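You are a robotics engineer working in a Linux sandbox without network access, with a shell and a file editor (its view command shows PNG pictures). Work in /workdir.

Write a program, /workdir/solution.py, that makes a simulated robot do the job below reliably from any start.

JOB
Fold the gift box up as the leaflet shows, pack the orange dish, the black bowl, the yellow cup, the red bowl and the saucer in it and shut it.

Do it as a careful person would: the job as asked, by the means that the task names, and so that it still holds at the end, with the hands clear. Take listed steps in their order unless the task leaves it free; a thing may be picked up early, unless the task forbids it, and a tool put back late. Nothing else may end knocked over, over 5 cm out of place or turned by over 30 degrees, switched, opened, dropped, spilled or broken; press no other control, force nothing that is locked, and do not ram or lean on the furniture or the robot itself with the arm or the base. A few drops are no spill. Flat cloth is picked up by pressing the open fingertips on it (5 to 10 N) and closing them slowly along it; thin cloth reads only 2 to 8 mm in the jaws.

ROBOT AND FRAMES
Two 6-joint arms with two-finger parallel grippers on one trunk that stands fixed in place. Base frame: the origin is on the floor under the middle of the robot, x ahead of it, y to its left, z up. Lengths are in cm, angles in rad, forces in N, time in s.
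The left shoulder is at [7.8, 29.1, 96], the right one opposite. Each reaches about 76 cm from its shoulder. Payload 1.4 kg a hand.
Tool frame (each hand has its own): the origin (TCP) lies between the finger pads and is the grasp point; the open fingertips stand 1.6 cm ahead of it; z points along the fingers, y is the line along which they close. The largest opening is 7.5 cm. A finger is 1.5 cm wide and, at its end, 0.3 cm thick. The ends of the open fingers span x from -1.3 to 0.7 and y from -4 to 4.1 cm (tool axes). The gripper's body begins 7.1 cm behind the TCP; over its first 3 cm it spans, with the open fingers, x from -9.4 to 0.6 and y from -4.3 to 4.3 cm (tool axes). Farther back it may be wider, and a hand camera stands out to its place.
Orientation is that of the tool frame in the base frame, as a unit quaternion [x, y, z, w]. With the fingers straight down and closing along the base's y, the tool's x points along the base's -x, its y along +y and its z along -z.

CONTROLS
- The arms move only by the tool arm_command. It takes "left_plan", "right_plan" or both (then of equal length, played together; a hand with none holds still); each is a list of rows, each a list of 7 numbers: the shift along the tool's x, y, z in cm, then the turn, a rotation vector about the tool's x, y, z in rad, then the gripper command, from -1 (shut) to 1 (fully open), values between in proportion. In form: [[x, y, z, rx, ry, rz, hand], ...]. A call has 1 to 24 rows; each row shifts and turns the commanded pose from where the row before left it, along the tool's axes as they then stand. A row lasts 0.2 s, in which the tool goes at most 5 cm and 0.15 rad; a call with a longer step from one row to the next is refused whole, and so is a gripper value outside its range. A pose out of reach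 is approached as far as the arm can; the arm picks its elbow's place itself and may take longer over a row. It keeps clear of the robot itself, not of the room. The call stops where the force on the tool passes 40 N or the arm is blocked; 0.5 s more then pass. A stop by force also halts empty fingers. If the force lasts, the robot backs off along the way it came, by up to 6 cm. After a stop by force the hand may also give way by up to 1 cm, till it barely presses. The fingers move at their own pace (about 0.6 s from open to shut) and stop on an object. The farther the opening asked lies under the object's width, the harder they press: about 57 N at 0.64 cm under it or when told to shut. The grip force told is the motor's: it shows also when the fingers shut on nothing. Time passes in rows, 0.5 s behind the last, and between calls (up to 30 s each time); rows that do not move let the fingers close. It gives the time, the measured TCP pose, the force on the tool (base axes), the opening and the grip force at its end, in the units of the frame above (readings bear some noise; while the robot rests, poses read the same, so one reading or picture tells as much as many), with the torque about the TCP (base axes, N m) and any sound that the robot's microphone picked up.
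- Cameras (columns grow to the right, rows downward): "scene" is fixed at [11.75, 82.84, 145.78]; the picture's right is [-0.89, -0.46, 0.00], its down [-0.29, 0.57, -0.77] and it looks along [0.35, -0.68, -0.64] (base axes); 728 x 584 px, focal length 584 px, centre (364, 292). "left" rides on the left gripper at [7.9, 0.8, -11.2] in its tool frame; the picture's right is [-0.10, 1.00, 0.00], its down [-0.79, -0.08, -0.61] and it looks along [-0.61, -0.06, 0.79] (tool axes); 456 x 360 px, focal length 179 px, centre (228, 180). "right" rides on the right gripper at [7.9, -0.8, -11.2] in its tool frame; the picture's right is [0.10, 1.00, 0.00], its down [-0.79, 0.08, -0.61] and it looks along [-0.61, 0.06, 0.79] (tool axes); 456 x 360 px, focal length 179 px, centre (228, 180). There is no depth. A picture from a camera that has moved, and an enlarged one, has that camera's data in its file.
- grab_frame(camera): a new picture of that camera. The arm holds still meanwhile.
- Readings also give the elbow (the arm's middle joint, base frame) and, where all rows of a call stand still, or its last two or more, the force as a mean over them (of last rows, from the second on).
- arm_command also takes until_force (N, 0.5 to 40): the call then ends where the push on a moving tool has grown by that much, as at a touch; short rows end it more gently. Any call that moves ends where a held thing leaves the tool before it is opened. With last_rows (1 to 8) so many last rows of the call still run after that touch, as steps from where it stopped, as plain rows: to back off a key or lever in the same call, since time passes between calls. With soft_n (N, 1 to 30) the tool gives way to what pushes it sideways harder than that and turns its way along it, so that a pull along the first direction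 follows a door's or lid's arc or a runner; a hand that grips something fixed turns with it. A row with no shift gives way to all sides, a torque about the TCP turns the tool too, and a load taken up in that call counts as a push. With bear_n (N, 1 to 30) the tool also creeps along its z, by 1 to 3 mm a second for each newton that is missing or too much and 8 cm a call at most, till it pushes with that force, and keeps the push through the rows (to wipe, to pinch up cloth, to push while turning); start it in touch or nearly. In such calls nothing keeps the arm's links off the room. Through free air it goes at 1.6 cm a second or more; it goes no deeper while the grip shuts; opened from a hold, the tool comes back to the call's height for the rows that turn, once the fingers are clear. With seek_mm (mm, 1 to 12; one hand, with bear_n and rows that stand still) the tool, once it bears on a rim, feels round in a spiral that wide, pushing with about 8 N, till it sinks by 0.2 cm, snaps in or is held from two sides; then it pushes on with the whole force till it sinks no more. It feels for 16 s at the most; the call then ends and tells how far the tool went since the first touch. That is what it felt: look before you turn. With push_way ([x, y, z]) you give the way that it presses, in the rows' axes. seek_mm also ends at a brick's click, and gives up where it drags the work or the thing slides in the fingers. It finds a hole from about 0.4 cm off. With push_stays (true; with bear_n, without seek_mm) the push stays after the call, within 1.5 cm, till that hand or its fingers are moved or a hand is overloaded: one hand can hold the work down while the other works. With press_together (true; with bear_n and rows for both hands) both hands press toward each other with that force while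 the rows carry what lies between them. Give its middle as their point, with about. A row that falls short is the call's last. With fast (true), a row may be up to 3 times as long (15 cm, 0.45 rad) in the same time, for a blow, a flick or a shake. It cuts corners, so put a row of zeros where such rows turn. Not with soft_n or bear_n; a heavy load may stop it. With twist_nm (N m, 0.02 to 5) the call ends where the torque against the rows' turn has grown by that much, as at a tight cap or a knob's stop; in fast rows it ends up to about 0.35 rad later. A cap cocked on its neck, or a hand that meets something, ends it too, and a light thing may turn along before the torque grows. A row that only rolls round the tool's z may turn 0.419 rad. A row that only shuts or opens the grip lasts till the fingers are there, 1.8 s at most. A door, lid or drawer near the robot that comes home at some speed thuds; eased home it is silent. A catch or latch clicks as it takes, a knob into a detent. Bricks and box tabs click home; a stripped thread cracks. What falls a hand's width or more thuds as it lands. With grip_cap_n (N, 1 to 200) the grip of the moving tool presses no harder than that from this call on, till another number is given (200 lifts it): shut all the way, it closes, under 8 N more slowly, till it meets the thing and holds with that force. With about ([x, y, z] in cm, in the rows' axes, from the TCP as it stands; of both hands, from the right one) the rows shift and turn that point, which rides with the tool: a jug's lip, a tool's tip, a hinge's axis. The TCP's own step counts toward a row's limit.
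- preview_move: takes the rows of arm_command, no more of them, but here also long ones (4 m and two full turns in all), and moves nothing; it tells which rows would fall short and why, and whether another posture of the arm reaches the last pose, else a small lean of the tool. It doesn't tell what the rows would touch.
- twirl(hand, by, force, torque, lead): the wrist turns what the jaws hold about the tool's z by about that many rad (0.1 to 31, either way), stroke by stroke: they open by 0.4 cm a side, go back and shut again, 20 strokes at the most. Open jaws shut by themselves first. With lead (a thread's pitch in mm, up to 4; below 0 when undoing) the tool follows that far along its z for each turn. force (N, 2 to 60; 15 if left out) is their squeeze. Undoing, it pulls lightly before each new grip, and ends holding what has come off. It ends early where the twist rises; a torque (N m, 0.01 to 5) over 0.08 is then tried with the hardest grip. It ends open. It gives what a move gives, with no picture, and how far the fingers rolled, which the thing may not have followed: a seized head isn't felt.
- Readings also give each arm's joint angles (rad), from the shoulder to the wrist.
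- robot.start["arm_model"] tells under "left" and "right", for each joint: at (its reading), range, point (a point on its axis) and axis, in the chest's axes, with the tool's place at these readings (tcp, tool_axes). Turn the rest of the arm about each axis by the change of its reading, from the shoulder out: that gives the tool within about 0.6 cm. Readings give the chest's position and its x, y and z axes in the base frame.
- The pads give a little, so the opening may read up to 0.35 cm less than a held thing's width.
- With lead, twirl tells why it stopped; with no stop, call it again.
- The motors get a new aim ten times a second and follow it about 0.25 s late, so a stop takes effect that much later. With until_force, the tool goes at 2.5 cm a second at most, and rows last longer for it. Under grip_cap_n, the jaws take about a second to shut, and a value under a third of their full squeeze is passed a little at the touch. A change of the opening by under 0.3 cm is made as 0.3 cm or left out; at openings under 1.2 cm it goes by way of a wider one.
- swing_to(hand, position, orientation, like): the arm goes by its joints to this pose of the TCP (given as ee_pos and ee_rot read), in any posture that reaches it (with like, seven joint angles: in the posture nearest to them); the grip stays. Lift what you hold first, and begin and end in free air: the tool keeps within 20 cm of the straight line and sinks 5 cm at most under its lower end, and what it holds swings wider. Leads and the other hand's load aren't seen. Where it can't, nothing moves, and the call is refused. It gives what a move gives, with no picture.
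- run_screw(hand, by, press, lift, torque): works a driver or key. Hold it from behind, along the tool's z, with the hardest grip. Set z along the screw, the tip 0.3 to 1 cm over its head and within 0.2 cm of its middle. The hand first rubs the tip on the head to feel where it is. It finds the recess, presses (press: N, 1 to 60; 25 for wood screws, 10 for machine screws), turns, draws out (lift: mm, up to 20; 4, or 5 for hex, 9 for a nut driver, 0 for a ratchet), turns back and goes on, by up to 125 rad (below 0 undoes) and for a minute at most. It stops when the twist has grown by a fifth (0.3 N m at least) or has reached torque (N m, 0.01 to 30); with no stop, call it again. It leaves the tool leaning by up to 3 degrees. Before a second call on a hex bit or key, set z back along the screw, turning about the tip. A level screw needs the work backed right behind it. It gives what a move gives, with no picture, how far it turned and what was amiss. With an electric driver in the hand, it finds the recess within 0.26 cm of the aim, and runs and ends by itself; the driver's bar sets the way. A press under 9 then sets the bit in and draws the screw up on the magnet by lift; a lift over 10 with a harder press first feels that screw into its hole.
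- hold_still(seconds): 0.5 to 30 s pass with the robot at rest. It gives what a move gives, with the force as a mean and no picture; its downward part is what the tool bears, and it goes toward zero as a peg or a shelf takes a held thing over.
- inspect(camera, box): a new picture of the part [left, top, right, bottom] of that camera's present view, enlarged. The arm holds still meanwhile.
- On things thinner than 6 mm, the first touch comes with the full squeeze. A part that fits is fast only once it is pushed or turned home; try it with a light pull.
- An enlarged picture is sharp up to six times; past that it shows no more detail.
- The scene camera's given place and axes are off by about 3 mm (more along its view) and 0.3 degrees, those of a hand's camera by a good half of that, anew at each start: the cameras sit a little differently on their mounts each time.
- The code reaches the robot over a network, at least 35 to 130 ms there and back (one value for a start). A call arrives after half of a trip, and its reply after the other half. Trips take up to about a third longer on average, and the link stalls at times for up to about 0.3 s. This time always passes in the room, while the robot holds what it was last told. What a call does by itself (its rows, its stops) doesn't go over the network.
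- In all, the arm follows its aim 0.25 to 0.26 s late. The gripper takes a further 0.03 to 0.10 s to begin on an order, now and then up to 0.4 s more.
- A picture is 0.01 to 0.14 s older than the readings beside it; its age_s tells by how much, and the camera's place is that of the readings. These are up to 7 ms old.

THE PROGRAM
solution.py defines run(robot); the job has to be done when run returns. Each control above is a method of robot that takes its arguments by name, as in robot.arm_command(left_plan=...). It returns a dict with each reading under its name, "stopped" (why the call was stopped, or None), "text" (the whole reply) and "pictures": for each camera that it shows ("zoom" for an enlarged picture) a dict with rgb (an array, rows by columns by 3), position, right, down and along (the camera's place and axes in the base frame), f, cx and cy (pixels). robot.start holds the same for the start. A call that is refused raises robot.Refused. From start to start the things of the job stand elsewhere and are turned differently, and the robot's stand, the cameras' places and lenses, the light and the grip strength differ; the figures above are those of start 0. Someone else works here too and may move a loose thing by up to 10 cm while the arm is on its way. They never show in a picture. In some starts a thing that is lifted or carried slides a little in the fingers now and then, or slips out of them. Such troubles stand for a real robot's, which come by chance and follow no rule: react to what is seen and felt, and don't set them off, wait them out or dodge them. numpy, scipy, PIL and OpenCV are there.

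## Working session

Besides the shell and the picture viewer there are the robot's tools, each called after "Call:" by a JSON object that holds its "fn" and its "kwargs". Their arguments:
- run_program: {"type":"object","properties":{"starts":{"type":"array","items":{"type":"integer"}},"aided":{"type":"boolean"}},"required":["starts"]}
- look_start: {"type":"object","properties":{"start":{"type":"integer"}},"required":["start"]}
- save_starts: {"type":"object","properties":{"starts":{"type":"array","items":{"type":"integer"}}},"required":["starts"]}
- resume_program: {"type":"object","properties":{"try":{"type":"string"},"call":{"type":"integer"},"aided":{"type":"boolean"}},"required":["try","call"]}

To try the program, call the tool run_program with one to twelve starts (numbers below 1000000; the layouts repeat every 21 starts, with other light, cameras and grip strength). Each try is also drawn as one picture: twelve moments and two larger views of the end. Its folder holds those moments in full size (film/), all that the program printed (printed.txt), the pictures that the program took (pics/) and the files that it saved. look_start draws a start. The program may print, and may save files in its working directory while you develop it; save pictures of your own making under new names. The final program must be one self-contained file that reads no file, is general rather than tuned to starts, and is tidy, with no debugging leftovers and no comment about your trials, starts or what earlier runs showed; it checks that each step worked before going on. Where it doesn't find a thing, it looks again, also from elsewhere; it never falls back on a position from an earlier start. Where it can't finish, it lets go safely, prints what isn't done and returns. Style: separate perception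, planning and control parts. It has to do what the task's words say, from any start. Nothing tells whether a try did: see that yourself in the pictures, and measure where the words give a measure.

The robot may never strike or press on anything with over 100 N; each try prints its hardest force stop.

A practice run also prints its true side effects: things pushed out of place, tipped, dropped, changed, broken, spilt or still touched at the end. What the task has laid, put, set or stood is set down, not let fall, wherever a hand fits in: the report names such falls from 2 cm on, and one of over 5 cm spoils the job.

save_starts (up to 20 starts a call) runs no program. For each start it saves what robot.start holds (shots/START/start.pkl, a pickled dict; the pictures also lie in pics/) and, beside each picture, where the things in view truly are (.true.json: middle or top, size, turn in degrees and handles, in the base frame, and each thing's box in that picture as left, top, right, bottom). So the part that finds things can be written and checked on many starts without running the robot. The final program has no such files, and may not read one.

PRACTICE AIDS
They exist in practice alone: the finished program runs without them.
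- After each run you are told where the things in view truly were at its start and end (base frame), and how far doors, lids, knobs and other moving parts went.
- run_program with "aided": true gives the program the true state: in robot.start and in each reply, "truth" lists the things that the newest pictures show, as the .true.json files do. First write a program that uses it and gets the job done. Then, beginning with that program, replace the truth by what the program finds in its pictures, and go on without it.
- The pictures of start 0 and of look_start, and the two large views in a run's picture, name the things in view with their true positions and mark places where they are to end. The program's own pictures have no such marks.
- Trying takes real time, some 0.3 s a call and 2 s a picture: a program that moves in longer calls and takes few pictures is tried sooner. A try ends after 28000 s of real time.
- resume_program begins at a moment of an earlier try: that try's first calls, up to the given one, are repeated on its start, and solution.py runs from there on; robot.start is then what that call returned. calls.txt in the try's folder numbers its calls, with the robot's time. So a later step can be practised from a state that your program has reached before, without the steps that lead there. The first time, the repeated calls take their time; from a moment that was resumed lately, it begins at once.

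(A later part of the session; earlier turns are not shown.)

```bash
cd /workdir && cat src/f_job.py; cat dev/dbg.py dev/off.py dev/mk.sh dev/v.sh
```

```text
# ======================================================================================
# The job
# ======================================================================================

class Job:
    def __init__(self, rig, room):
        self.rig, self.room, self.planner = rig, room, Planner(room)
        self.arms, self.belief = rig.arms, rig.belief

    @property
    def box(self):
        return self.rig.box

    # ---- Moving about and looking ----

    def travel(self, hand, goal):
        """Takes a hand through free air to a goal."""
        arm, other = self.arms[hand], self.arms[OTHER[hand]]
        route = self.planner.route(hand, arm.posture(), inverse(hand, goal.tcp, goal.rot), goal.opening, self.box,
                                   arm_balls(other.hand, other.posture(), other.opening))
        self.rig.move({hand: route}, 22, free=True)

    def rest(self, hand):
        goal = Goal(vec(27, 44 * HANDS[hand], TABLE + 24), axes(-UP, (-1, 0, 0)), TIP, 3.0)
        if np.linalg.norm(self.arms[hand].point() - goal.point) > 5:
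            self.travel(hand, goal)

    def look(self, camera):
        return self.belief.update(self.rig.view(camera))

    def expect_fold(self, name, angle, spread):
        for crease in creases_of(name):
            self.belief.expect(crease, angle / len(creases_of(name)), spread if crease == name else 0.05)

    def get_ready(self, operation, height):
        """Brings the hands into place for an operation; returns the working hand and its crease."""
        way = self.planner.choose(operation, self.box)
        if way is None:
            raise Failed(f"no way to reach the {operation.name}")
        if way.holder:
            self.hold(operation.holding, way.holder)
        else:
            self.rest(OTHER[way.hand])
        self.travel(way.hand, operation.ready(operation.goals(self.box, way.style)[0], height))
        self.look(way.hand)
        return way.hand, way.style

    def hold(self, holding, way):
        goal = holding.goals(self.box, way.style)[0]
        self.rest(OTHER[way.hand])
        self.travel(way.hand, unloaded(goal).but(5 * UP, opening=holding.opening))
        self.look(way.hand)
        goal = holding.goals(self.box, way.style)[0]
        self.rig.settle(way.hand, unloaded(goal).but(holding.hover * UP, opening=holding.opening), 0.4)
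        self.rig.move({way.hand: [unloaded(goal)] * 3 + [goal]}, 5, grip_cap_n=200)

    def lift(self, hand, height):
        """Takes the load off a hand and raises it."""
        arm = self.arms[hand]
        goal = unloaded(arm.goal).but(point=arm.point(arm.goal.at))
        self.rig.move({hand: [goal, goal.but(height * UP)]}, 10, free=True)

    def insist(self, hand, path, speed, against=None, **options):
        """Follows a path under load, while a hand that holds the box takes up half of the sideways push.

        Jaws that close round a turning panel may be taken for a lost grip; the path then goes on.
        """
        arm = self.arms[hand]
        for _ in range(4):
            goals = {hand: path}
            if against:
                goals[OTHER[hand]] = [against.but(force=against.force - goal.force * vec(0.5, 0.5, 0)) for goal in path]
            if self.rig.move(goals, speed, **options):
                return True
            if "left the tool" not in self.rig.stopped:
                return False
            misses = [np.linalg.norm(arm.point(goal.at) - goal.point) for goal in path]
            path = path[min(int(np.argmin(misses)) + 1, len(path) - 1):]
        return False

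    # ---- Folding ----

    def prise(self, name):
        """Lifts a flat panel by the friction of a fingertip on its edge."""
        operation = Prise(name, self.box.fold(name) + 42 * DEG)
        hand, style = self.get_ready(operation, 4)
        arm, crease = self.arms[hand], operation.section(self.box, style)
        landing = operation.landing(crease, 1.0)
        self.rig.settle(hand, unloaded(landing).but(UP))
        self.rig.move({hand: [unloaded(landing), landing]}, 4, dwell=1)
        error = (arm.point(landing.at) - landing.point) * UP
        width, angle = crease.span - 0.15, crease.rest + 3 * DEG
        path = [operation.landing(crease, gap) for gap in (0.7, 0.35, 0.0)]
        path += [operation.rolled(crease, a, width) for a in steps(crease.rest, angle, DEG)]
        done = self.insist(hand, [goal.but(error) for goal in path], 4, grip_cap_n=200)
        for _ in range(3):
            if done and arm.squeeze < 9.5:
                width, angle = width - 0.31, angle + DEG
                done = self.insist(hand, [operation.rolled(crease, angle, width).but(error)], 4, dwell=1)
        while done and arm.squeeze > 1.5 and angle < operation.peak:
            angles = steps(angle, min(angle + 20 * DEG, operation.peak), DEG)
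            done = self.insist(hand, [operation.rolled(crease, a, width).but(error) for a in angles], 4)
            angle = angles[-1]
        if done and arm.squeeze > 1.5:
            self.rig.call("hold_still", seconds=3)
        rest = max(crease.rest, kept_angle(name, angle))
        path = [crease.pinch(a, width, arm.grip, 10).but(error) for a in steps(angle, rest + 5 * DEG, 4 * DEG)]
        path += [path[-1].but(opening=width + gap, force=-6 * UP) for gap in (0.3, 0.6, 1.0, 1.5)]
        self.insist(hand, path + [unloaded(path[-1]).but(4 * UP)], 6)
        self.expect_fold(name, 0.7 * rest, 10 * DEG)
        self.belief.loosen_place(0.4)
        self.look(hand)

    def take_edge(self, operation):
        """Folds a raised panel to the operation's peak and keeps hold of it."""
        hand, style = self.get_ready(operation, 4.5)
        crease = operation.section(self.box, style)
        bite = operation.bite(crease)
        self.rig.settle(hand, crease.fork(crease.rest, bite, 0, 0.7, 0.7), speed=8)
        self.rig.move({hand: [crease.fork(crease.rest, bite, operation.PRESS)]}, 4, dwell=2, grip_cap_n=200)
        self.insist(hand, [crease.fork(angle, bite, operation.PRESS)
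                           for angle in steps(crease.rest, operation.peak, 5 * DEG)], 5)
        return hand, style, bite

    def let_go(self, operation, hand, style, bite, box):
        """Lets a panel spring back slowly, so that it doesn't flick the box away."""
        rest = max(box.fold(operation.name), kept_angle(operation.name, operation.peak))
        crease = operation.section(box.folded(operation.name, rest), style)
        path = [crease.fork(angle, bite, 4) for angle in steps(operation.peak, rest, 6 * DEG)]
        path += [crease.fork(rest, bite, 0, gap / 2, gap) for gap in steps(0, 1.6, 0.25)]
        self.insist(hand, path + [path[-1].but((bite + 3) * UP)], 7)
        self.expect_fold(operation.name, rest, 10 * DEG)
        self.belief.loosen_place(0.8)

    def bend(self, name, peak):
        operation = Bend(name, peak)
        hand, style, bite = self.take_edge(operation)
        self.rig.call("hold_still", seconds=5)
        self.let_go(operation, hand, style, bite, self.box)
        for child, panel in PANELS.items():
            if panel.parent == name and peak > 130 * DEG:
                self.belief.loosen(child, 8 * DEG)
        self.look(hand)

    def flatten(self, name, peak):
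        operation = Flatten(name, peak)
        hand, style = self.get_ready(operation, 5)
        crease = operation.section(self.box, style)
        landing = operation.goal(crease, crease.rest, 0.6)
        self.rig.settle(hand, unloaded(landing).but(UP), 0.2, 8)
        self.rig.move({hand: [unloaded(landing).but(moment=NO_FORCE), landing]}, 4, dwell=1)
        self.trace("landed", hand, name)
        path = operation.stroke(crease, crease.rest)
        for part in (path[:-6], path[-6:-3], path[-3:]):
            self.insist(hand, part, 1.5, grip_cap_n=200, dwell=1)
            self.trace("closed", hand, name)
        self.rig.call("hold_still", seconds=4)
        crease.rest = max(crease.rest, kept_angle(name, peak))
        path = operation.stroke(crease, crease.rest)[::-1] + [operation.goal(crease, crease.rest, 1.0)]
        self.insist(hand, path + [unloaded(path[-1]), unloaded(path[-1]).backed(5).but(UP)], 6)
        self.trace("free", hand, name)
        self.expect_fold(name, crease.rest, 8 * DEG)
        self.belief.loosen_place(0.6)
        self.look(hand)

    def swing(self, name, peak):
        operation = Swing(name, peak)
        hand, style = self.get_ready(operation, 5)
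        crease = operation.section(self.box, style)
        self.rig.settle(hand, operation.astride(crease, 3.2), 0.3, 8)
        taken = crease.rest + operation.AHEAD
        path = [operation.astride(crease, 1.4), crease.grip(taken, operation.OUT, 0.6), crease.grip(taken, operation.OUT)]
        path += [crease.grip(angle, operation.OUT) for angle in steps(taken, peak, 7 * DEG)]
        self.insist(hand, path, 6, grip_cap_n=200)
        self.rig.call("hold_still", seconds=4)
        crease.rest = max(crease.rest, kept_angle(name, peak))
        path = [crease.grip(angle, operation.OUT) for angle in steps(peak, crease.rest, 7 * DEG)]
        path += [crease.grip(crease.rest, operation.OUT, opening) for opening in steps(0.3, 2.7, 0.6)]
        self.insist(hand, path + [path[-1].but(6 * UP)], 8)
        self.expect_fold(name, crease.rest, 10 * DEG)
        self.belief.loosen(PANELS[name].parent, 2 * DEG)
        self.belief.loosen_place(0.2)
        self.look(hand)
        self.lift(OTHER[hand], 6)

    def expect_front(self, front, top, inner, spread):
        for name, angle in (("front wall", front), ("wall top", top), ("inner wall", inner)):
            self.belief.expect(name, angle * DEG, spread * DEG)
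        self.belief.loosen_place(0.4)

    def raise_front(self):
        operation = Raise()
        hand, style = self.get_ready(operation, 4)
        holder, box = self.arms[OTHER[hand]].goal, self.box
        self.rig.settle(hand, unloaded(operation.goals(box, style)[0]), 0.4, 8)
        first, *_, last = operation.angles(box)
        path = [operation.goal(box, style, angle) for angle in (first, *steps(first, last, 4 * DEG))]
        self.insist(hand, path, 6, holder, grip_cap_n=200)
        self.trace("raised", hand)
        self.rig.call("hold_still", seconds=4)
        path = [unloaded(operation.goal(box, style, angle)) for angle in steps(last, 70 * DEG, 6 * DEG)]
        self.insist(hand, path + [path[-1].backed(6)], 8, holder)
        self.expect_front(50, 5, 22, 6)
        self.look(hand)
        self.lift(OTHER[hand], 8)

    def break_top(self):
        operation = Break()
        hand, style = self.get_ready(operation, 8)
        box = self.box
        first = box.fold("inner wall")
        astride = operation.astride(box, style, first, 2.2)
        self.rig.move({hand: [astride.backed(6.5)]}, 8, free=True)
        self.rig.settle(hand, astride.backed(1.5), 0.15, 8)
        self.trace("astride", hand)
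        self.insist(hand, [astride.backed(1.5).but(opening=1.3), astride.but(opening=1.3)], 4, dwell=1, grip_cap_n=200)
        self.trace("deep", hand)
        self.insist(hand, [operation.goal(box, style, first)], 4, dwell=3)
        self.trace("shut", hand)
        for a, b in zip((first, 50 * DEG, 75 * DEG), (50 * DEG, 75 * DEG, operation.peak)):
            self.insist(hand, [operation.goal(box, style, angle) for angle in steps(a, b, 4 * DEG)], 5)
            self.trace("rolled", hand)
        self.rig.call("hold_still", seconds=5)
        rest = first + kept_angle("wall top", operation.peak - first)
        path = [unloaded(operation.goal(box, style, angle)) for angle in steps(operation.peak, rest, 5 * DEG)]
        path += [operation.astride(box, style, rest, opening) for opening in steps(0.6, 2.4, 0.45)]
        self.insist(hand, path + [path[-1].backed(7)], 7)
        self.trace("free", hand)
        self.expect_front(50, 45, 20, 8)
        self.look(hand)

    def tuck(self):
        operation = Tuck()
        hand, style = self.get_ready(operation, 5)
        holder, box = self.arms[OTHER[hand]].goal, self.box
        self.rig.settle(hand, unloaded(operation.goals(box, style)[0]), 0.4, 8)
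        first, *_, last = operation.angles(box)
        cuts = [first, *(vec(150, 180, 205, 235, 255) * DEG), last]
        for a, b in zip(cuts, cuts[1:]):
            path = [operation.goal(box, style, angle) for angle in steps(a, b, 4 * DEG)]
            self.insist(hand, path, 5, holder, grip_cap_n=200)
            self.trace(f"{b / DEG:.0f}", hand)
        self.insist(hand, [path[-1].but(opening=0.0)], 5, holder, dwell=5)
        self.trace("pinch", hand)
        mark(self, "pinched")
        path = [unloaded(path[-1]).but(opening=opening) for opening in steps(0.6, 2.6, 0.4)]
        self.insist(hand, path + [path[-1].but(7 * UP)], 7, holder)
        self.trace("free", hand)
        self.expect_front(90, 90, 90, 3)
        self.look(hand)
        self.lift(OTHER[hand], 8)

    def raise_back(self):
        operation = Lift()
        hand, style = self.get_ready(operation, 6)
        box = self.box
        first = box.fold("back wall")
        astride = operation.goal(box, style, first, 2.4)
        self.rig.move({hand: [astride.backed(4.5)]}, 8, free=True)
        self.rig.settle(hand, astride, 0.3, 8)
        self.insist(hand, [astride.but(opening=1.0), astride.but(opening=0.0)], 5, dwell=4, grip_cap_n=16)
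        self.trace("gripped", hand, "back wall", "lid", style[0])
        self.insist(hand, [operation.goal(box, style, angle) for angle in steps(first, operation.peak, 4 * DEG)], 7)
        self.trace("lifted", hand, "back wall", "lid", style[0])
        self.rig.call("hold_still", seconds=4)
        rest = kept_angle("back wall", operation.peak - 4 * DEG)
        box = box.folded("back wall", rest)
        path = [unloaded(operation.goal(box, style, angle)) for angle in steps(operation.peak, rest, 5 * DEG)]
        path += [operation.goal(box, style, rest, opening) for opening in (0.6, 1.2, 2.4)]
        self.insist(hand, path + [path[-1].backed(6)], 8)
        self.trace("free", hand, "back wall", "lid", style[0])
        self.expect_fold("back wall", rest, 6 * DEG)
        self.belief.loosen("lid", 4 * DEG)
        self.belief.loosen_place(0.3)
        self.look(hand)
        self.lift(OTHER[hand], 8)

    def shut(self):
        operation = Shut()
        hand, style = self.get_ready(operation, 5)
        box = self.box
        names = ("back wall", "lid", "near wing", "far wing", "flap")
        self.rig.settle(hand, unloaded(operation.goals(box, style)[0]), 0.4, 8)
        first, *_, held = operation.angles(box)
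        cuts = [first, 90 * DEG, held, *(vec(135, 145, 155, 165, 175, 180) * DEG)]
        for a, b in zip(cuts, cuts[1:]):
            self.insist(hand, [operation.goal(box, style, angle) for angle in steps(a, b, 3 * DEG)], 8)
            self.trace(f"{b / DEG:.0f}", hand, *names)
            if b == held:
                away = self.arms[OTHER[hand]].goal
                away = unloaded(away)
                self.rig.move({OTHER[hand]: [away, *[away.but(opening=o) for o in (1.2, 1.6, 2.0)],
                                             away.but(3.2 * UP, opening=2.0),
                                             away.but(box.rot @ vec(0, -12, 6), opening=2.0)]}, 8, free=True)
                self.trace("alone", hand, *names)
        mark(self, "down")
        for press in (4, 8):
            self.insist(hand, [operation.goal(box, style, math.pi).but(force=-press * UP)], 5, dwell=2)
            self.trace(f"press {press}", hand, *names)
        self.rig.call("hold_still", seconds=5)
        self.insist(hand, [unloaded(operation.goal(box, style, angle)) for angle in steps(math.pi, 150 * DEG, 3 * DEG)], 4)
        self.trace("free", hand, *names)

    def carry(self, name, target):
        """Slides the box to a place, holding it by a raised side."""
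        operation = Bend(name, max(SQUARE, self.box.fold(name)))
        hand, style, bite = self.take_edge(operation)
        start = self.box
        shift = vec(target.x - start.x, target.y - start.y, target.yaw - start.yaw)
        boxes = [start.placed(*(vec(start.x, start.y, start.yaw) + part * shift))
                 for part in steps(0, 1, 1 / (np.linalg.norm(shift * vec(1, 1, 20)) + 1))]
        self.insist(hand, [operation.section(box, style).fork(operation.peak, bite, 5) for box in boxes], 6)
        for key, value in zip(("x", "y", "yaw"), (target.x, target.y, target.yaw)):
            self.belief.expect(key, value, 0.01)
        self.let_go(operation, hand, style, bite, boxes[-1])
        self.look(hand)

import pickle, traceback, base64, time, json, zlib
np.set_printoptions(precision=2, suppress=True, linewidth=200)
LOG=open('log.txt','w')
def log(*a): print(*a,file=LOG,flush=True)
D=math.degrees; RAD=math.radians
def overlay(box,view):
    z=2 if view.rgb.shape[1]<500 else 1.25
    im=cv2.resize(view.rgb,None,fx=z,fy=z,interpolation=cv2.INTER_CUBIC).copy()
    index,points,across,miss,w=match_rims(box,view,3)
    for p,m,ww in zip(view.project(points)[0],miss,w):
        cv2.circle(im,tuple(((p+.5)*z*4).astype(int).tolist()),5,(0,255,0) if ww>.2 and abs(m)<1.5*(1 if z==2 else 2) else (255,0,0),-1,cv2.LINE_AA,2)
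    return im
class Spy:
    def __init__(s,robot,n): s.r=robot; s.n=n; s.start=robot.start; s.Refused=robot.Refused; s.truth={}; s.fresh={}; s.t=0; s.upd(robot.start)
    def upd(s,r):
        if r.get('truth'):
            s.fresh={t['name']:t for t in r['truth']}; s.truth.update(s.fresh)
        s.t=r.get('t',s.t)
    def __getattr__(s,name):
        def f(**k):
            s.n+=1
            r=getattr(s.r,name)(**k); s.upd(r)
            if 'left_wrist_force' in r: s.last=r
            if r.get('stopped'): log(s.n,'STOP',r['stopped'][:75])
            for l in r['text'].split('\n'):
                if any(w in l for w in('sound','click','hear','short','thud')): log(s.n,'TXT',l.replace('out of reach, approached as far as the arm can','SHORT')[:130]) if name!='preview_move' else 0
            return r
        return f
def tname(n): return 'gift box '+n.replace('near','left').replace('far','right').replace('wing','lid wing').replace('flap','lid flap')
def short(n): return 'Fw' if n=='far wing' else ''.join(w[0] for w in n.split()) if ' ' in n else n
def report(rig,tag='',views=()):
    s=rig.robot; b=rig.box; t=s.fresh.get('gift box')
    a=' '.join(f"{short(n)} {D(b.angles[n]):.0f}"+(f"±{D(rig.belief.spread(n)):.0f}" if rig.belief.spread(n)>.035 else '')+(f"/{s.fresh[tname(n)]['now']:.0f}" if tname(n) in s.fresh else '') for n in NAMES[1:] if abs(b.angles[n])>.04 or abs(s.fresh.get(tname(n),{}).get('now',0))>2)
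    log(f"{s.n} t{s.t:.0f} {tag} sh{rig.belief.last_fit.share:.2f}/{rig.belief.last_fit.matched}/{rig.belief.last_fit.surprise:.0f} box {b.x:.1f},{b.y:.1f},{D(b.yaw):.0f}"+(f"/{t['centre'][0]},{t['centre'][1]},{t['yaw']:.0f}"+(f" tilt{t['tilt']}" if t['tilt'] else '') if t else ''),a)
    for i,v in enumerate(views):
        cv2.imwrite(f'o{s.n:04d}_{i}.jpg',overlay(b,v)[...,::-1],[1,88])
def show(rig,hand,tag='',at=None,goal=None):
    a=rig.arms[hand]; b=rig.box; goal=goal or a.goal; at=goal.at if at is None else at
    log(f"{rig.robot.n} {tag} {hand[0]} at",b.local(a.point(at)).round(1),'goal',b.local(goal.tcp+goal.rot@at).round(1),'drot',np.degrees(b.rot.T@rotvec_of(a.pose()[1]@goal.rot.T)).round(),'F',(b.rot.T@a.load(at)).round(),'o',a.opening,a.squeeze)
def freeze(job):
    r=job.rig.robot; job.rig.robot=None; pic=job.rig.scene_picture; job.rig.scene_picture={**pic,'rgb':np.zeros_like(pic['rgb'])}
    try: return pickle.dumps((r.n,r.truth,job))
    finally: job.rig.robot=r; job.rig.scene_picture=pic
import sys, types
_m=sys.modules.setdefault('sol',types.ModuleType('sol'))
for _k,_v in list(globals().items()):
    if isinstance(_v,type) and _v.__module__==Job.__module__: setattr(_m,_k,_v)
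for _k,_v in vars(_m).items():
    if isinstance(_v,type): _v.__module__='sol'
def mark(job,tag=''):
    open(f's{job.rig.robot.n}.pkl','wb').write(zlib.compress(freeze(job))); log('MARK',job.rig.robot.n,tag)
class FakeRoom:
    def __init__(s,edge): s.edge=edge
    def table_margin(s,p): return p[...,0]-s.edge
    def obstacles(s): return np.array([[s.edge+42,y,z] for y in range(-20,21,2) for z in range(74,100,2)],float)
FakeRoom.__module__='sol'; _m.FakeRoom=FakeRoom
def tfold(rig,n): return RAD(rig.robot.truth[tname(n)]['now'])
CHEAT=False
_update=Belief.update
def update(self,view,*a,**k):
    rig=JOB.rig; before=(self.mean.copy(),self.cov.copy()); ok=_update(self,view,*a,**k)
    pickle.dump((before,{k:v for k,v in vars(view).items() if k!='log'},rig.robot.fresh,self.mean),open(f'v{rig.robot.n:04d}.pkl','wb'))
    report(rig,'look' if ok else 'NOFIT',[view])
    if CHEAT:
        b=self.box; t=rig.robot.fresh.get('gift box'); bad=[n for n in NAMES[1:] if tname(n) in rig.robot.fresh and abs(wrap(tfold(rig,n)-b.angles[n]))>.07 and n!='wall top']
        if bad or not ok or (t and math.hypot(t['centre'][0]-b.x,t['centre'][1]-b.y)>1.0):
            self.mean,self.cov=before; from_truth(rig)
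            for n in NAMES[1:]:
                if tname(n) in rig.robot.fresh: self.expect(n,tfold(rig,n),.01)
            ok=_update(self,view); log('   CHEAT',bad,ok)
    return ok
Belief.update=update
_choose=Planner.choose
def choose(self,op,box):
    t=time.time(); w=_choose(self,op,box)
    log(' choose',type(op).__name__,op.name,w and (w.hand,[x if isinstance(x,str) else round(float(x),2) for x in w.style if np.ndim(x)==0],w.holder and (np.round(w.holder.style[0],1),np.degrees(w.holder.style[1]).round(),round(D(w.holder.style[2])))),f'{time.time()-t:.1f}s'); return w
Planner.choose=choose
_move=Rig.move
VERB=True
def move(self,goals,speed=10.0,free=False,**k):
    r=_move(self,goals,speed,free,**k)
    if VERB and not free:
        for h in goals: show(self,h,'',goals[h][-1].at,goals[h][-1])
    return r
Rig.move=move
def run(robot):
    global JOB
    try:
        if STATE:
            n,truth,JOB=pickle.loads(zlib.decompress(base64.b64decode(STATE))); JOB.rig.robot=Spy(robot,n); JOB.rig.robot.truth=truth
        else: JOB=start(Rig(Spy(robot,0)))
        main(JOB)
    except Exception: log(traceback.format_exc()[-700:])
    pickle.dump(REC,open('rec.pkl','wb'))
def from_truth(rig):
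    t=rig.robot.truth['gift box']
    for n,v,s in(('x',t['centre'][0],.3),('y',t['centre'][1],.3),('yaw',RAD(t['yaw']),.015)): rig.belief.expect(n,v,s)

def trace(job,tag,hand,*names): peek(job,tag,hand,*([names] if names else []),cams=('scene',hand))
Job.trace=trace

def first_looks(job):
    for k,v,s in(('x',43,9),('y',-5,10),('yaw',0,.35)): job.belief.expect(k,v,s)
    for c in('scene','left','right'): _update(job.belief,job.rig.view(c,job.rig.robot.start['pictures'][c]))
    report(job.rig,'first')

REC=[]
_read=Arm.read
def read(self,reply):
    _read(self,reply)
    if hasattr(self,'aim'): REC.append((self.hand,self.aim.copy(),self.q.copy(),self.sag.copy(),self.wrench.copy(),self.heading.copy(),reply.get('stopped')))
Arm.read=read

def peek(job,tag,hand,names=('front wall','wall top','inner wall','near front ear','far front ear','near side','far side'),cams=('scene','left','right')):
    f={}
    for c in cams: job.rig.call('grab_frame',camera=c); f.update(job.rig.robot.fresh)
    a=job.arms[hand]; b=job.box; t=f.get('gift box',{})
    log(f"  {job.rig.robot.n} t{job.rig.robot.t:.0f} {tag}",' '.join(f"{short(n)} {f[tname(n)]['now']:.0f}" for n in names if tname(n) in f),t.get('centre'),t.get('yaw'),t.get('tilt'),f"S{a.squeeze:.0f} o{a.opening:.2f}",b.local(a.point(a.goal.at)).round(1),b.local(a.goal.point).round(1),(b.rot.T@a.load(a.goal.at)).round())
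exec(open('/workdir/dev/lib.py').read())
RAD=math.radians
class FakeRoom:
    def __init__(s,edge): s.edge=edge
    def table_margin(s,p): return p[...,0]-s.edge
    def obstacles(s): return np.array([[s.edge+42,y,z] for y in range(-20,21,2) for z in range(74,100,2)],float)
def st(b,**k):
    for n,v in k.items():
        for name in NAMES:
            if (''.join(w[0] for w in name.split()) if ' ' in name else name)==n: b=b.folded(name,RAD(v))
    return b
def sty(w): return w and (w.hand,[x if isinstance(x,str) else round(float(x),2) for x in w.style if np.ndim(x)==0],w.holder and (np.round(w.holder.style[0],1),np.degrees(w.holder.style[1]).round(),round(D(w.holder.style[2]))))
def fmap(pl,op,b,places):
    best={h:np.full(len(places.rows),-9.) for h in HANDS}
    for w in pl.ways(op,b):
        m=pl.way_margin(w,places); ok=np.flatnonzero(m>np.maximum(0,best[w.hand]))
        if len(ok):
            sub=Places(places.rows[ok])
            for g in w.goals:
                for q in sub.postures(w.hand,g): m[ok]=np.minimum(m[ok],platform_margin(arm_balls(w.hand,q,g.opening)))
        best[w.hand]=np.maximum(best[w.hand],m)
    return best
XS=np.arange(32,55,3); YS=np.arange(12,-25,-4); YAWS=(-30,-15,0,15,30)
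def showmaps(pl,ops):
    places=Places([(x,y,RAD(a)) for x in XS for a in YAWS for y in YS])
    maps=[]
    for op,b in ops:
        m=fmap(pl,op,b,places); maps.append((f'{type(op).__name__} {op.name} {D(op.peak):.0f}',m))
    return maps
def pr(tag,l,r=None):
    print(tag)
    ch=np.where(l>.3,np.where(r>.3,'B','L'),np.where(r>.3,'R',np.where(np.maximum(l,r)>0,'+','.'))) if r is not None else l
    for x,row in zip(XS,ch.reshape(len(XS),len(YAWS),-1)): print(x,' '.join(''.join(c) for c in row))
import types,zlib
_m=sys.modules.setdefault('sol',types.ModuleType('sol'))
for _k,_v in list(globals().items()):
    if isinstance(_v,type): setattr(_m,_k,_v)
def state(run,n): return pickle.loads(zlib.decompress(open(glob.glob(f'/workdir/runs/{run:03d}_*/s{n}.pkl')[0],'rb').read()))[2]
#!/bin/bash
# usage: mk.sh body.py [run call]
cd /workdir
cat src/[a-y]_*.py dev/dbg.py > solution.py
if [ -n "$2" ]; then echo "STATE='$(base64 -w0 runs/$(printf %03d $2)_*$4/s$3.pkl)'" >> solution.py; else echo "STATE=None" >> solution.py; fi
cat $1 >> solution.py
python3 -m py_compile solution.py
#!/bin/bash
# usage: v.sh [cols] [from to | list]   (R=run number)
cd /workdir; if [ -n "$R" ]; then d=$(ls -d runs/$(printf %03d $R)_*); else d=$(ls -d runs/* | sort -V | tail -1); fi
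sed -E "${Q:+s/ (fw|wt|iw|ns|nfe|nbe|fs|ffe|fbe) (8[3-9]|9[0-3])(±[0-9]+)?(\/[0-9]+)?//g}" $d/log.txt | cut -c1-230 | tail -${N:-70}
python3 - $d ${1:-3} $2 <<'P'
import sys; sys.path.insert(0,'/workdir/dev')
from util import *
f=sorted(glob.glob(sys.argv[1]+'/o*.jpg')); num=lambda x:int(os.path.basename(x)[1:5])
if len(sys.argv)>3:
    a=sys.argv[3]
    f=[x for x in f if (int(a.split('-')[0])<=num(x)<=int(a.split('-')[1]) if '-' in a else num(x) in map(int,a.split(',')))]
ims=[]
for x in f[-24:]:
    im=np.array(Image.open(x).convert('RGB')); cv2.putText(im,os.path.basename(x)[1:-4],(5,40),0,1.3,(255,255,0),3); ims.append(im)
cols=int(sys.argv[2])
if ims: sheet(ims,cols,'/workdir/tmp/a.png',min(1.0,1500/cols/max(i.shape[1] for i in ims)))
P
```

```bash
cd /workdir && cat src/b_models.py; cat tmp/e22.py tmp/e23.py tmp/e25.py
```

```text
# ======================================================================================
# Models: the arm and the hand
# ======================================================================================

JOINT_LOW = vec(-2.583, -1.536, 0.39, -1.536, 0.035, -2.059)
JOINT_HIGH = vec(3.019, 2.059, 3.054, 1.536, 3.107, 2.059)
JOINT_STIFFNESS = vec(80, 80, 80, 10, 10, 10)               # N m / rad
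JOINT_SLACK = vec(4.0, 17.0, 6.0, 11.0, 8.5, 5.0) / 1000    # lag that friction causes
UPPER_ARM = 26.4
FOREARM = math.hypot(24.5, 6.0)
FOREARM_KINK = math.atan2(6.0, 24.5)
WRIST_LINK = 7.4
WRIST_TO_TCP = vec(4.4, 0, 16.63)
FULL_OPENING = 7.5
TIP = vec(0.15, 0, 1.6)                                     # between the fingertips, tool frame


def arm_base(hand):
    return vec(6, 30 * HANDS[hand], 96)


def arm_plane(heading):
    """The outward and the sideways direction of an arm."""
    cos, sin = np.cos(heading), np.sin(heading)
    return np.stack([cos, sin, 0 * cos], -1), np.stack([-sin, cos, 0 * cos], -1)


def arm_chain(hand, q):
    """TCP, tool orientation, and the shoulder, elbow and two wrist points, of one or many postures."""
    s = HANDS[hand]
    out, side = arm_plane(-s * q[..., 0])

    def ahead(pitch):
        return np.cos(pitch)[..., None] * out - np.sin(pitch)[..., None] * UP

    forearm = q[..., 1] + q[..., 2] - SQUARE
    hand_pitch = forearm + q[..., 3]
    shoulder = arm_base(hand) + 2 * out
    elbow = shoulder + UPPER_ARM * ahead(q[..., 1] - SQUARE)
    pitch = elbow + FOREARM * ahead(forearm - FOREARM_KINK)
    wrist = pitch + WRIST_LINK * ahead(hand_pitch)
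    yaw, roll = s * (q[..., 4:5] - SQUARE), -s * q[..., 5:6]
    z = np.cos(yaw) * ahead(hand_pitch) + np.sin(yaw) * side
    y = (np.cos(roll) * (np.cos(yaw) * side - np.sin(yaw) * ahead(hand_pitch))
         + np.sin(roll) * ahead(hand_pitch - SQUARE))
    rot = np.stack([np.cross(y, z), y, z], -1)
    return wrist + rot @ WRIST_TO_TCP, rot, (shoulder, elbow, pitch, wrist)


def forward(hand, q):
    return arm_chain(hand, q)[:2]


def inverse(hand, tcp, rot):
    """Joint angles for one or many tool poses; NaN beyond the arm's length."""
    s = HANDS[hand]
    d = tcp - rot @ WRIST_TO_TCP - arm_base(hand)
    heading = np.arctan2(d[..., 1], d[..., 0])
    out, side = arm_plane(heading)
    y, z = rot[..., 1], rot[..., 2]
    pitch = wrap(np.arctan2(-z[..., 2], dot(z, out)) - SQUARE) + SQUARE
    yaw = np.arcsin(np.clip(dot(z, side), -1, 1))
    cos, sin = np.cos(pitch), np.sin(pitch)
    roll = np.arctan2(dot(y, out) * sin + y[..., 2] * cos,
                      dot(y, side) * np.cos(yaw) + (y[..., 2] * sin - dot(y, out) * cos) * np.sin(yaw))
    far, up = dot(d, out) - 2 - WRIST_LINK * cos, d[..., 2] + WRIST_LINK * sin
    c = (far ** 2 + up ** 2 - UPPER_ARM ** 2 - FOREARM ** 2) / (2 * UPPER_ARM * FOREARM)
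    bend = np.arccos(np.where(np.abs(c) <= 1, c, np.nan))
    q2 = np.arctan2(far, up) - np.arctan2(FOREARM * np.sin(bend), UPPER_ARM + FOREARM * c)
    q3 = bend + FOREARM_KINK
    return np.stack([-s * heading, q2, q3, pitch - (q2 + q3 - SQUARE), SQUARE + s * yaw, -s * roll], -1)


def joint_margin(q):
    """Distance of the nearest joint from its limit; negative when the pose is out of reach."""
    return np.nan_to_num(np.minimum(q - JOINT_LOW, JOINT_HIGH - q).min(-1), nan=-1.0)


def jacobian(hand, q, point):
    """Velocity of a point riding on the tool (cm) and the tool's spin, per joint (6 x 6)."""
    s = HANDS[hand]
    _, rot, (shoulder, elbow, pitch, wrist) = arm_chain(hand, q)
    side = arm_plane(-s * q[..., 0])[1]
    across = np.cross(wrist - pitch, side) / WRIST_LINK
    spin = np.stack([0 * side - s * UP, side, side, side, s * across, -s * rot[..., 2]], -2)
    at = np.stack([0 * side + arm_base(hand), shoulder, elbow, pitch, wrist, wrist], -2)
    return np.concatenate([np.cross(spin, point[..., None, :] - at), spin], -1).swapaxes(-1, -2)


def give(hand, q, point, force, moment):
    """How far the soft joints have to be commanded beyond q to exert a load (moment in N cm)."""
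    load = np.concatenate([force, moment], -1)
    return dot(jacobian(hand, q, point).swapaxes(-1, -2), load[..., None, :]) / 100 / JOINT_STIFFNESS


def corners(xs, ys, zs):
    return np.array([(x, y, z) for x in xs for y in ys for z in zs], float)


def hand_hulls(opening):
    """The hand as convex point sets in its tool frame: two fingers of four parts, body and camera."""
    sections = [(1.6, -0.4, 0.25), (-1.0, -3.0, 0.55), (-3.4, -5.6, 1.6), (-5.0, -9.6, 2.6),
                (-7.1, -9.6, 2.2)]              # along a finger: z, least x, thickness
    hulls = []
    for side in (-1, 1):
        rings = [corners((x, 0.7), (side * opening / 2, side * (opening / 2 + t)), (z,))
                 for z, x, t in sections]
        hulls += [np.vstack(pair) for pair in zip(rings, rings[1:])]
    hulls.append(corners((-9.4, 0.7), (-4.4, 4.4), (-7.1, -10.1)))
    hulls.append(np.array([(3.0 * math.cos(a) - 4.4, 3.0 * math.sin(a), z)
                           for a in np.arange(8) * math.pi / 4 for z in (-10, -20)]))
    hulls.append(corners((-1.5, 7.0), (-1.5, 1.5), (-12.2, -13.8)))
    hulls.append(corners((6.6, 10.0), (-2.2, 2.2), (-10.3, -13.8)))
    return hulls


def link_hulls(hand, q):
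    """Upper arm, forearm and wrist as convex point sets in the base frame."""
    joints = arm_chain(hand, q)[2]
    ball = np.vstack([np.eye(3), -np.eye(3), corners((-1, 1), (-1, 1), (-1, 1)) * 0.6])
    return [np.vstack([a + ball * radius, b + ball * radius])
            for a, b, radius in zip(joints, joints[1:], (6.5, 6.5, 4.5))]


HAND_BALLS = np.array([(0, 0, 0.3, 1.3), (-1.8, 0, -2.6, 2.6), (-2, 2, -7.6, 3.4), (-2, -2, -7.6, 3.4),
                       (-7, 2, -7.6, 3.4), (-7, -2, -7.6, 3.4), (-4.4, 0, -12, 3.4), (-4.4, 0, -17, 3.8),
                       (3, 0, -13, 1.9), (8.3, 0, -12, 2.8)])


def arm_balls(hand, q, opening=0.0):
    """Centres and radii of balls that stand for the arm in one or many postures."""
    tcp, rot, (shoulder, elbow, pitch, wrist) = arm_chain(hand, q)
    spread = vec(0, opening / 2, 0, 0)
    balls = np.vstack([HAND_BALLS[:2] - spread, HAND_BALLS[:2] + spread, HAND_BALLS[2:]])
    centres = [tcp + rot @ ball[:3] for ball in balls] + [wrist, pitch]
    centres += [pitch + k / 4 * (elbow - pitch) for k in (1, 2, 3, 4)]
    centres += [elbow + k / 3 * (shoulder - elbow) for k in (1, 2)]
    return np.stack(centres, -2), np.concatenate([balls[:, 3], [4.2, 4.5, 5, 5.5, 6, 6.5, 6.5, 6.5]])


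# ======================================================================================
# Models: the box
# ======================================================================================
# Box frame: origin on the table under the middle of the floor, y toward the lid, z up.
# "Near" panels lie at negative x, "far" ones at positive x.  A crease reads 0 when flat.

CARD = 0.3
CREASE_STRENGTH = 1.2           # N cm for each cm of a crease that yields
CREASE_YIELD = 13 * DEG         # a crease keeps nothing of a fold up to this angle
CREASE_KEEPS = 0.655            # and about this share of what goes beyond it


class Panel:
    def __init__(self, name, parent, hinge, outward, outline):
        self.name, self.parent = name, parent
        self.hinge = vec(*hinge, 0)
        self.outward = vec(*outward, 0)
        self.axis = np.cross(self.outward, UP)
        self.outline = np.array(outline, float)
        self.length = float(((self.outline - hinge) @ outward).max())
        self.strength = CREASE_STRENGTH * np.ptp((self.outline - hinge) @ self.axis[:2])


def mirrored(half):
    return half + [(-x, y) for x, y in half[::-1]]


def blank_panels():
    """The panels of the blank as it lies flat, parents first."""
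    panels = [
        Panel("floor", None, (0, 0), (0, 1), mirrored([(8.15, -8.67), (8.15, 8.66)])),
        Panel("front wall", "floor", (0, -8.67), (0, -1), mirrored([(8.33, -8.67), (8.33, -13.77)])),
        Panel("wall top", "front wall", (0, -13.77), (0, -1), mirrored([(7.9, -13.77), (7.9, -14.45)])),
        Panel("inner wall", "wall top", (0, -14.45), (0, -1),
              mirrored([(7.9, -14.45), (7.6, -19.33), (6.25, -19.33), (6.1, -19.65), (2.9, -19.65),
                        (2.75, -19.33)])),
        Panel("back wall", "floor", (0, 8.66), (0, 1), mirrored([(8.17, 8.66), (8.17, 13.74)])),
        Panel("lid", "back wall", (0, 13.74), (0, 1), mirrored([(7.7, 13.74), (7.7, 30.05)])),
        Panel("flap", "lid", (0, 30.05), (0, 1), mirrored([(7.25, 30.05), (6.05, 34.3)])),
    ]
    for side, s in (("near", -1), ("far", 1)):
        for name, parent, hinge, outward, outline in (
                ("side", "floor", (8.15, 0), (1, 0),
                 [(8.15, -8.32), (13.27, -8.32), (13.27, 8.32), (8.15, 8.32)]),
                ("front ear", side + " side", (10.8, -8.32), (0, -1),
                 [(8.48, -8.32), (13.07, -8.32), (13.07, -12.35), (12.1, -14.3), (8.48, -14.3)]),
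                ("back ear", side + " side", (10.8, 8.32), (0, 1),
                 [(8.48, 8.32), (13.07, 8.32), (13.07, 12.2), (12.1, 14.1), (8.48, 14.1)]),
                ("wing", "lid", (7.7, 22), (1, 0),
                 [(7.7, 29.38), (12.0, 27.75), (12.0, 19.1), (11.1, 17.3), (10.3, 16.05),
                  (9.44, 15.1), (8.6, 14.6), (7.7, 14.44)])):
            panels.append(Panel(f"{side} {name}", parent, (s * hinge[0], hinge[1]),
                                (s * outward[0], outward[1]), [(s * x, y) for x, y in outline]))
    return {p.name: p for p in panels}


PANELS = blank_panels()
NAMES = list(PANELS)
SLOTS = [[(s * x, y) for x, y in ((2.67, -7.8), (6.34, -7.8), (6.34, -8.25), (2.67, -8.25))]
         for s in (-1, 1)]


def creases_of(name):
    return ["wall top", "inner wall"] if name == "inner wall" else [name]


def kept_angle(name, peak):
    """The angle that a panel springs back to from its farthest fold."""
    return CREASE_KEEPS * max(0.0, peak - CREASE_YIELD * len(creases_of(name)))


def peak_for(name, angle):
    return angle / CREASE_KEEPS + CREASE_YIELD * len(creases_of(name))


def crease_moment(name, angle, rest):
    """What it takes to hold a panel at an angle, when it lay at rest at another."""
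    return PANELS[name].strength * min(1.0, (angle - rest) / (peak_for(name, rest) - rest))


class Box:
    """Where the box stands and how far each crease is folded."""

    def __init__(self, x, y, yaw, angles=None):
        self.x, self.y, self.yaw = x, y, yaw
        self.angles = dict(angles or dict.fromkeys(NAMES[1:], 0.0))

    def copy(self, **changes):
        box = Box(self.x, self.y, self.yaw, self.angles)
        box.angles.update(changes)
        return box

    def fold(self, name):
        """A panel's angle; the inner wall's is taken over both creases at the top of the front wall."""
        return sum(self.angles[crease] for crease in creases_of(name))

    def folded(self, name, angle):
        return self.copy(**dict.fromkeys(creases_of(name), angle / len(creases_of(name))))

    def placed(self, x, y, yaw):
        return Box(x, y, yaw, self.angles)

    @property
    def rot(self):
        return rz(self.yaw)

    def point(self, local):
        return vec(self.x, self.y, TABLE) + self.rot @ np.asarray(local, float)

    def local(self, point):
        return (np.asarray(point, float) - vec(self.x, self.y, TABLE)) @ self.rot

    def frames(self):
        """Per panel (R, t), taking points of the flat blank's middle plane to the base frame."""
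        frames = {"floor": (self.rot, vec(self.x, self.y, TABLE + CARD / 2))}
        for name in NAMES[1:]:
            panel = PANELS[name]
            rot, shift = frames[panel.parent]
            own = turn(panel.axis * self.angles[name])
            frames[name] = (rot @ own, shift + rot @ (panel.hinge - own @ panel.hinge))
        return frames

    def hinge(self, name):
        """A crease's middle, its axis, and the outward and upward ways of its panel at angle 0."""
        panel = PANELS[name]
        rot, shift = self.frames()[panel.parent]
        return rot @ panel.hinge + shift, rot @ panel.axis, rot @ panel.outward, rot[:, 2]


def inside(outline, points):
    """Which of the 2-d points lie in the polygon."""
    a, b = outline[None], np.roll(outline, -1, 0)[None]
    x, y = points[:, :1], points[:, 1:2]
    spans = (a[..., 1] > y) != (b[..., 1] > y)
    cross = a[..., 0] + (y - a[..., 1]) * (b[..., 0] - a[..., 0]) / (b[..., 1] - a[..., 1] + 1e-12)
    return (spans & (x < cross)).sum(1) % 2 == 1



def card_samples(spacing=1.1):
    """Points all over the flat blank, with the index of the panel that each lies on."""
    rows = []
    for k, panel in enumerate(PANELS.values()):
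        low, high = panel.outline.min(0), panel.outline.max(0)
        grid = np.array(list(itertools.product(np.arange(low[0] + 0.6, high[0], spacing),
                                               np.arange(low[1] + 0.6, high[1], spacing))))
        rim = [a + (b - a) * part for a, b in zip(panel.outline, np.roll(panel.outline, -1, 0))
               for part in steps(0, 1, 0.7 / np.linalg.norm(b - a))]
        rows += [(k, x, y, 0) for x, y in (*grid[inside(panel.outline, grid)], *rim)]
    rows = np.array(rows)
    return rows[:, 0].astype(int), rows[:, 1:]


CARD_PANEL, CARD_POINT = card_samples()


def card_points(box):
    frames = box.frames()
    rots, shifts = (np.array([frames[name][k] for name in NAMES]) for k in (0, 1))
    return np.einsum("nij,nj->ni", rots[CARD_PANEL], CARD_POINT) + shifts[CARD_PANEL]
CHEAT=True; VERB=False
def main(job):
    hand='right'; arm=job.arms[hand]; box=job.box; holder=job.arms['left'].goal
    g=arm.goal
    def at(z,opening,down):
        p=box.point((0,-8.82+opening,z))
        return g.but(point=p,at=TIP+np.sign(g.at[1]-TIP[1])*vec(0,opening/2,0),opening=opening,force=-down*UP)
    job.insist(hand,[at(3.0,1.9,3),at(2.0,2.15,4),at(1.0,2.4,4)],4,holder,dwell=2); peek(job,'deep',hand)
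    for o in (2.0,1.6,1.2,0.8,0.0):
        job.insist(hand,[at(1.0,max(o,1.0),0).but(opening=o)],4,holder,dwell=3); peek(job,f'pinch {o}',hand,cams=('scene',hand))
    mark(job,'deep pinched')
    g=at(1.0,1.0,0)
    path=[g.but(opening=o) for o in steps(0.6,2.6,0.4)]
    job.insist(hand, path + [path[-1].but(8 * UP)], 7, holder); peek(job,'free',hand)
    mark(job,'free')
CHEAT=True; VERB=False
class Seat(Operation):
    touched=Raise.touched
    def __init__(s): super().__init__('inner wall',math.pi)
    def shapes(s,box): return [box]
    def support(s,box,style): return [box.point((style[0],-8,0))]
    def styles(s,box): return itertools.product((-4,0,4),(1,-1),LEANS[2:-2])
    def goals(s,box,style):
        along,flip,lean=style
        return [Goal(box.point((along,-8.15,5.4)),box.rot@ry(lean)@axes(-UP,(0,flip,0)),TIP,0.0,-20*UP)]
def main(job):
    job.lift('left',8)
    job.expect_front(90,73,106,2)
    for n in('near side','far side','near front ear','far front ear'): job.belief.expect(n,RAD(88),.03)
    op=Seat()
    hand,style=job.get_ready(op,4)
    g=op.goals(job.box,style)[0]
    job.rig.settle(hand,unloaded(g).but(UP),0.2)
    for f in (4,8,12,16,20,25,30):
        job.insist(hand,[g.but(force=-f*UP)],4,dwell=1); peek(job,f'press {f}',hand,cams=('scene',hand))
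    job.lift(hand,6); peek(job,'free',hand)
    mark(job,'seated')
CHEAT=True; VERB=False
def main(job):
    job.flatten('near wing',RAD(150)); mark(job,'flat')
    job.raise_back(); mark(job,'back')
    job.shut(); mark(job,'shut')
```

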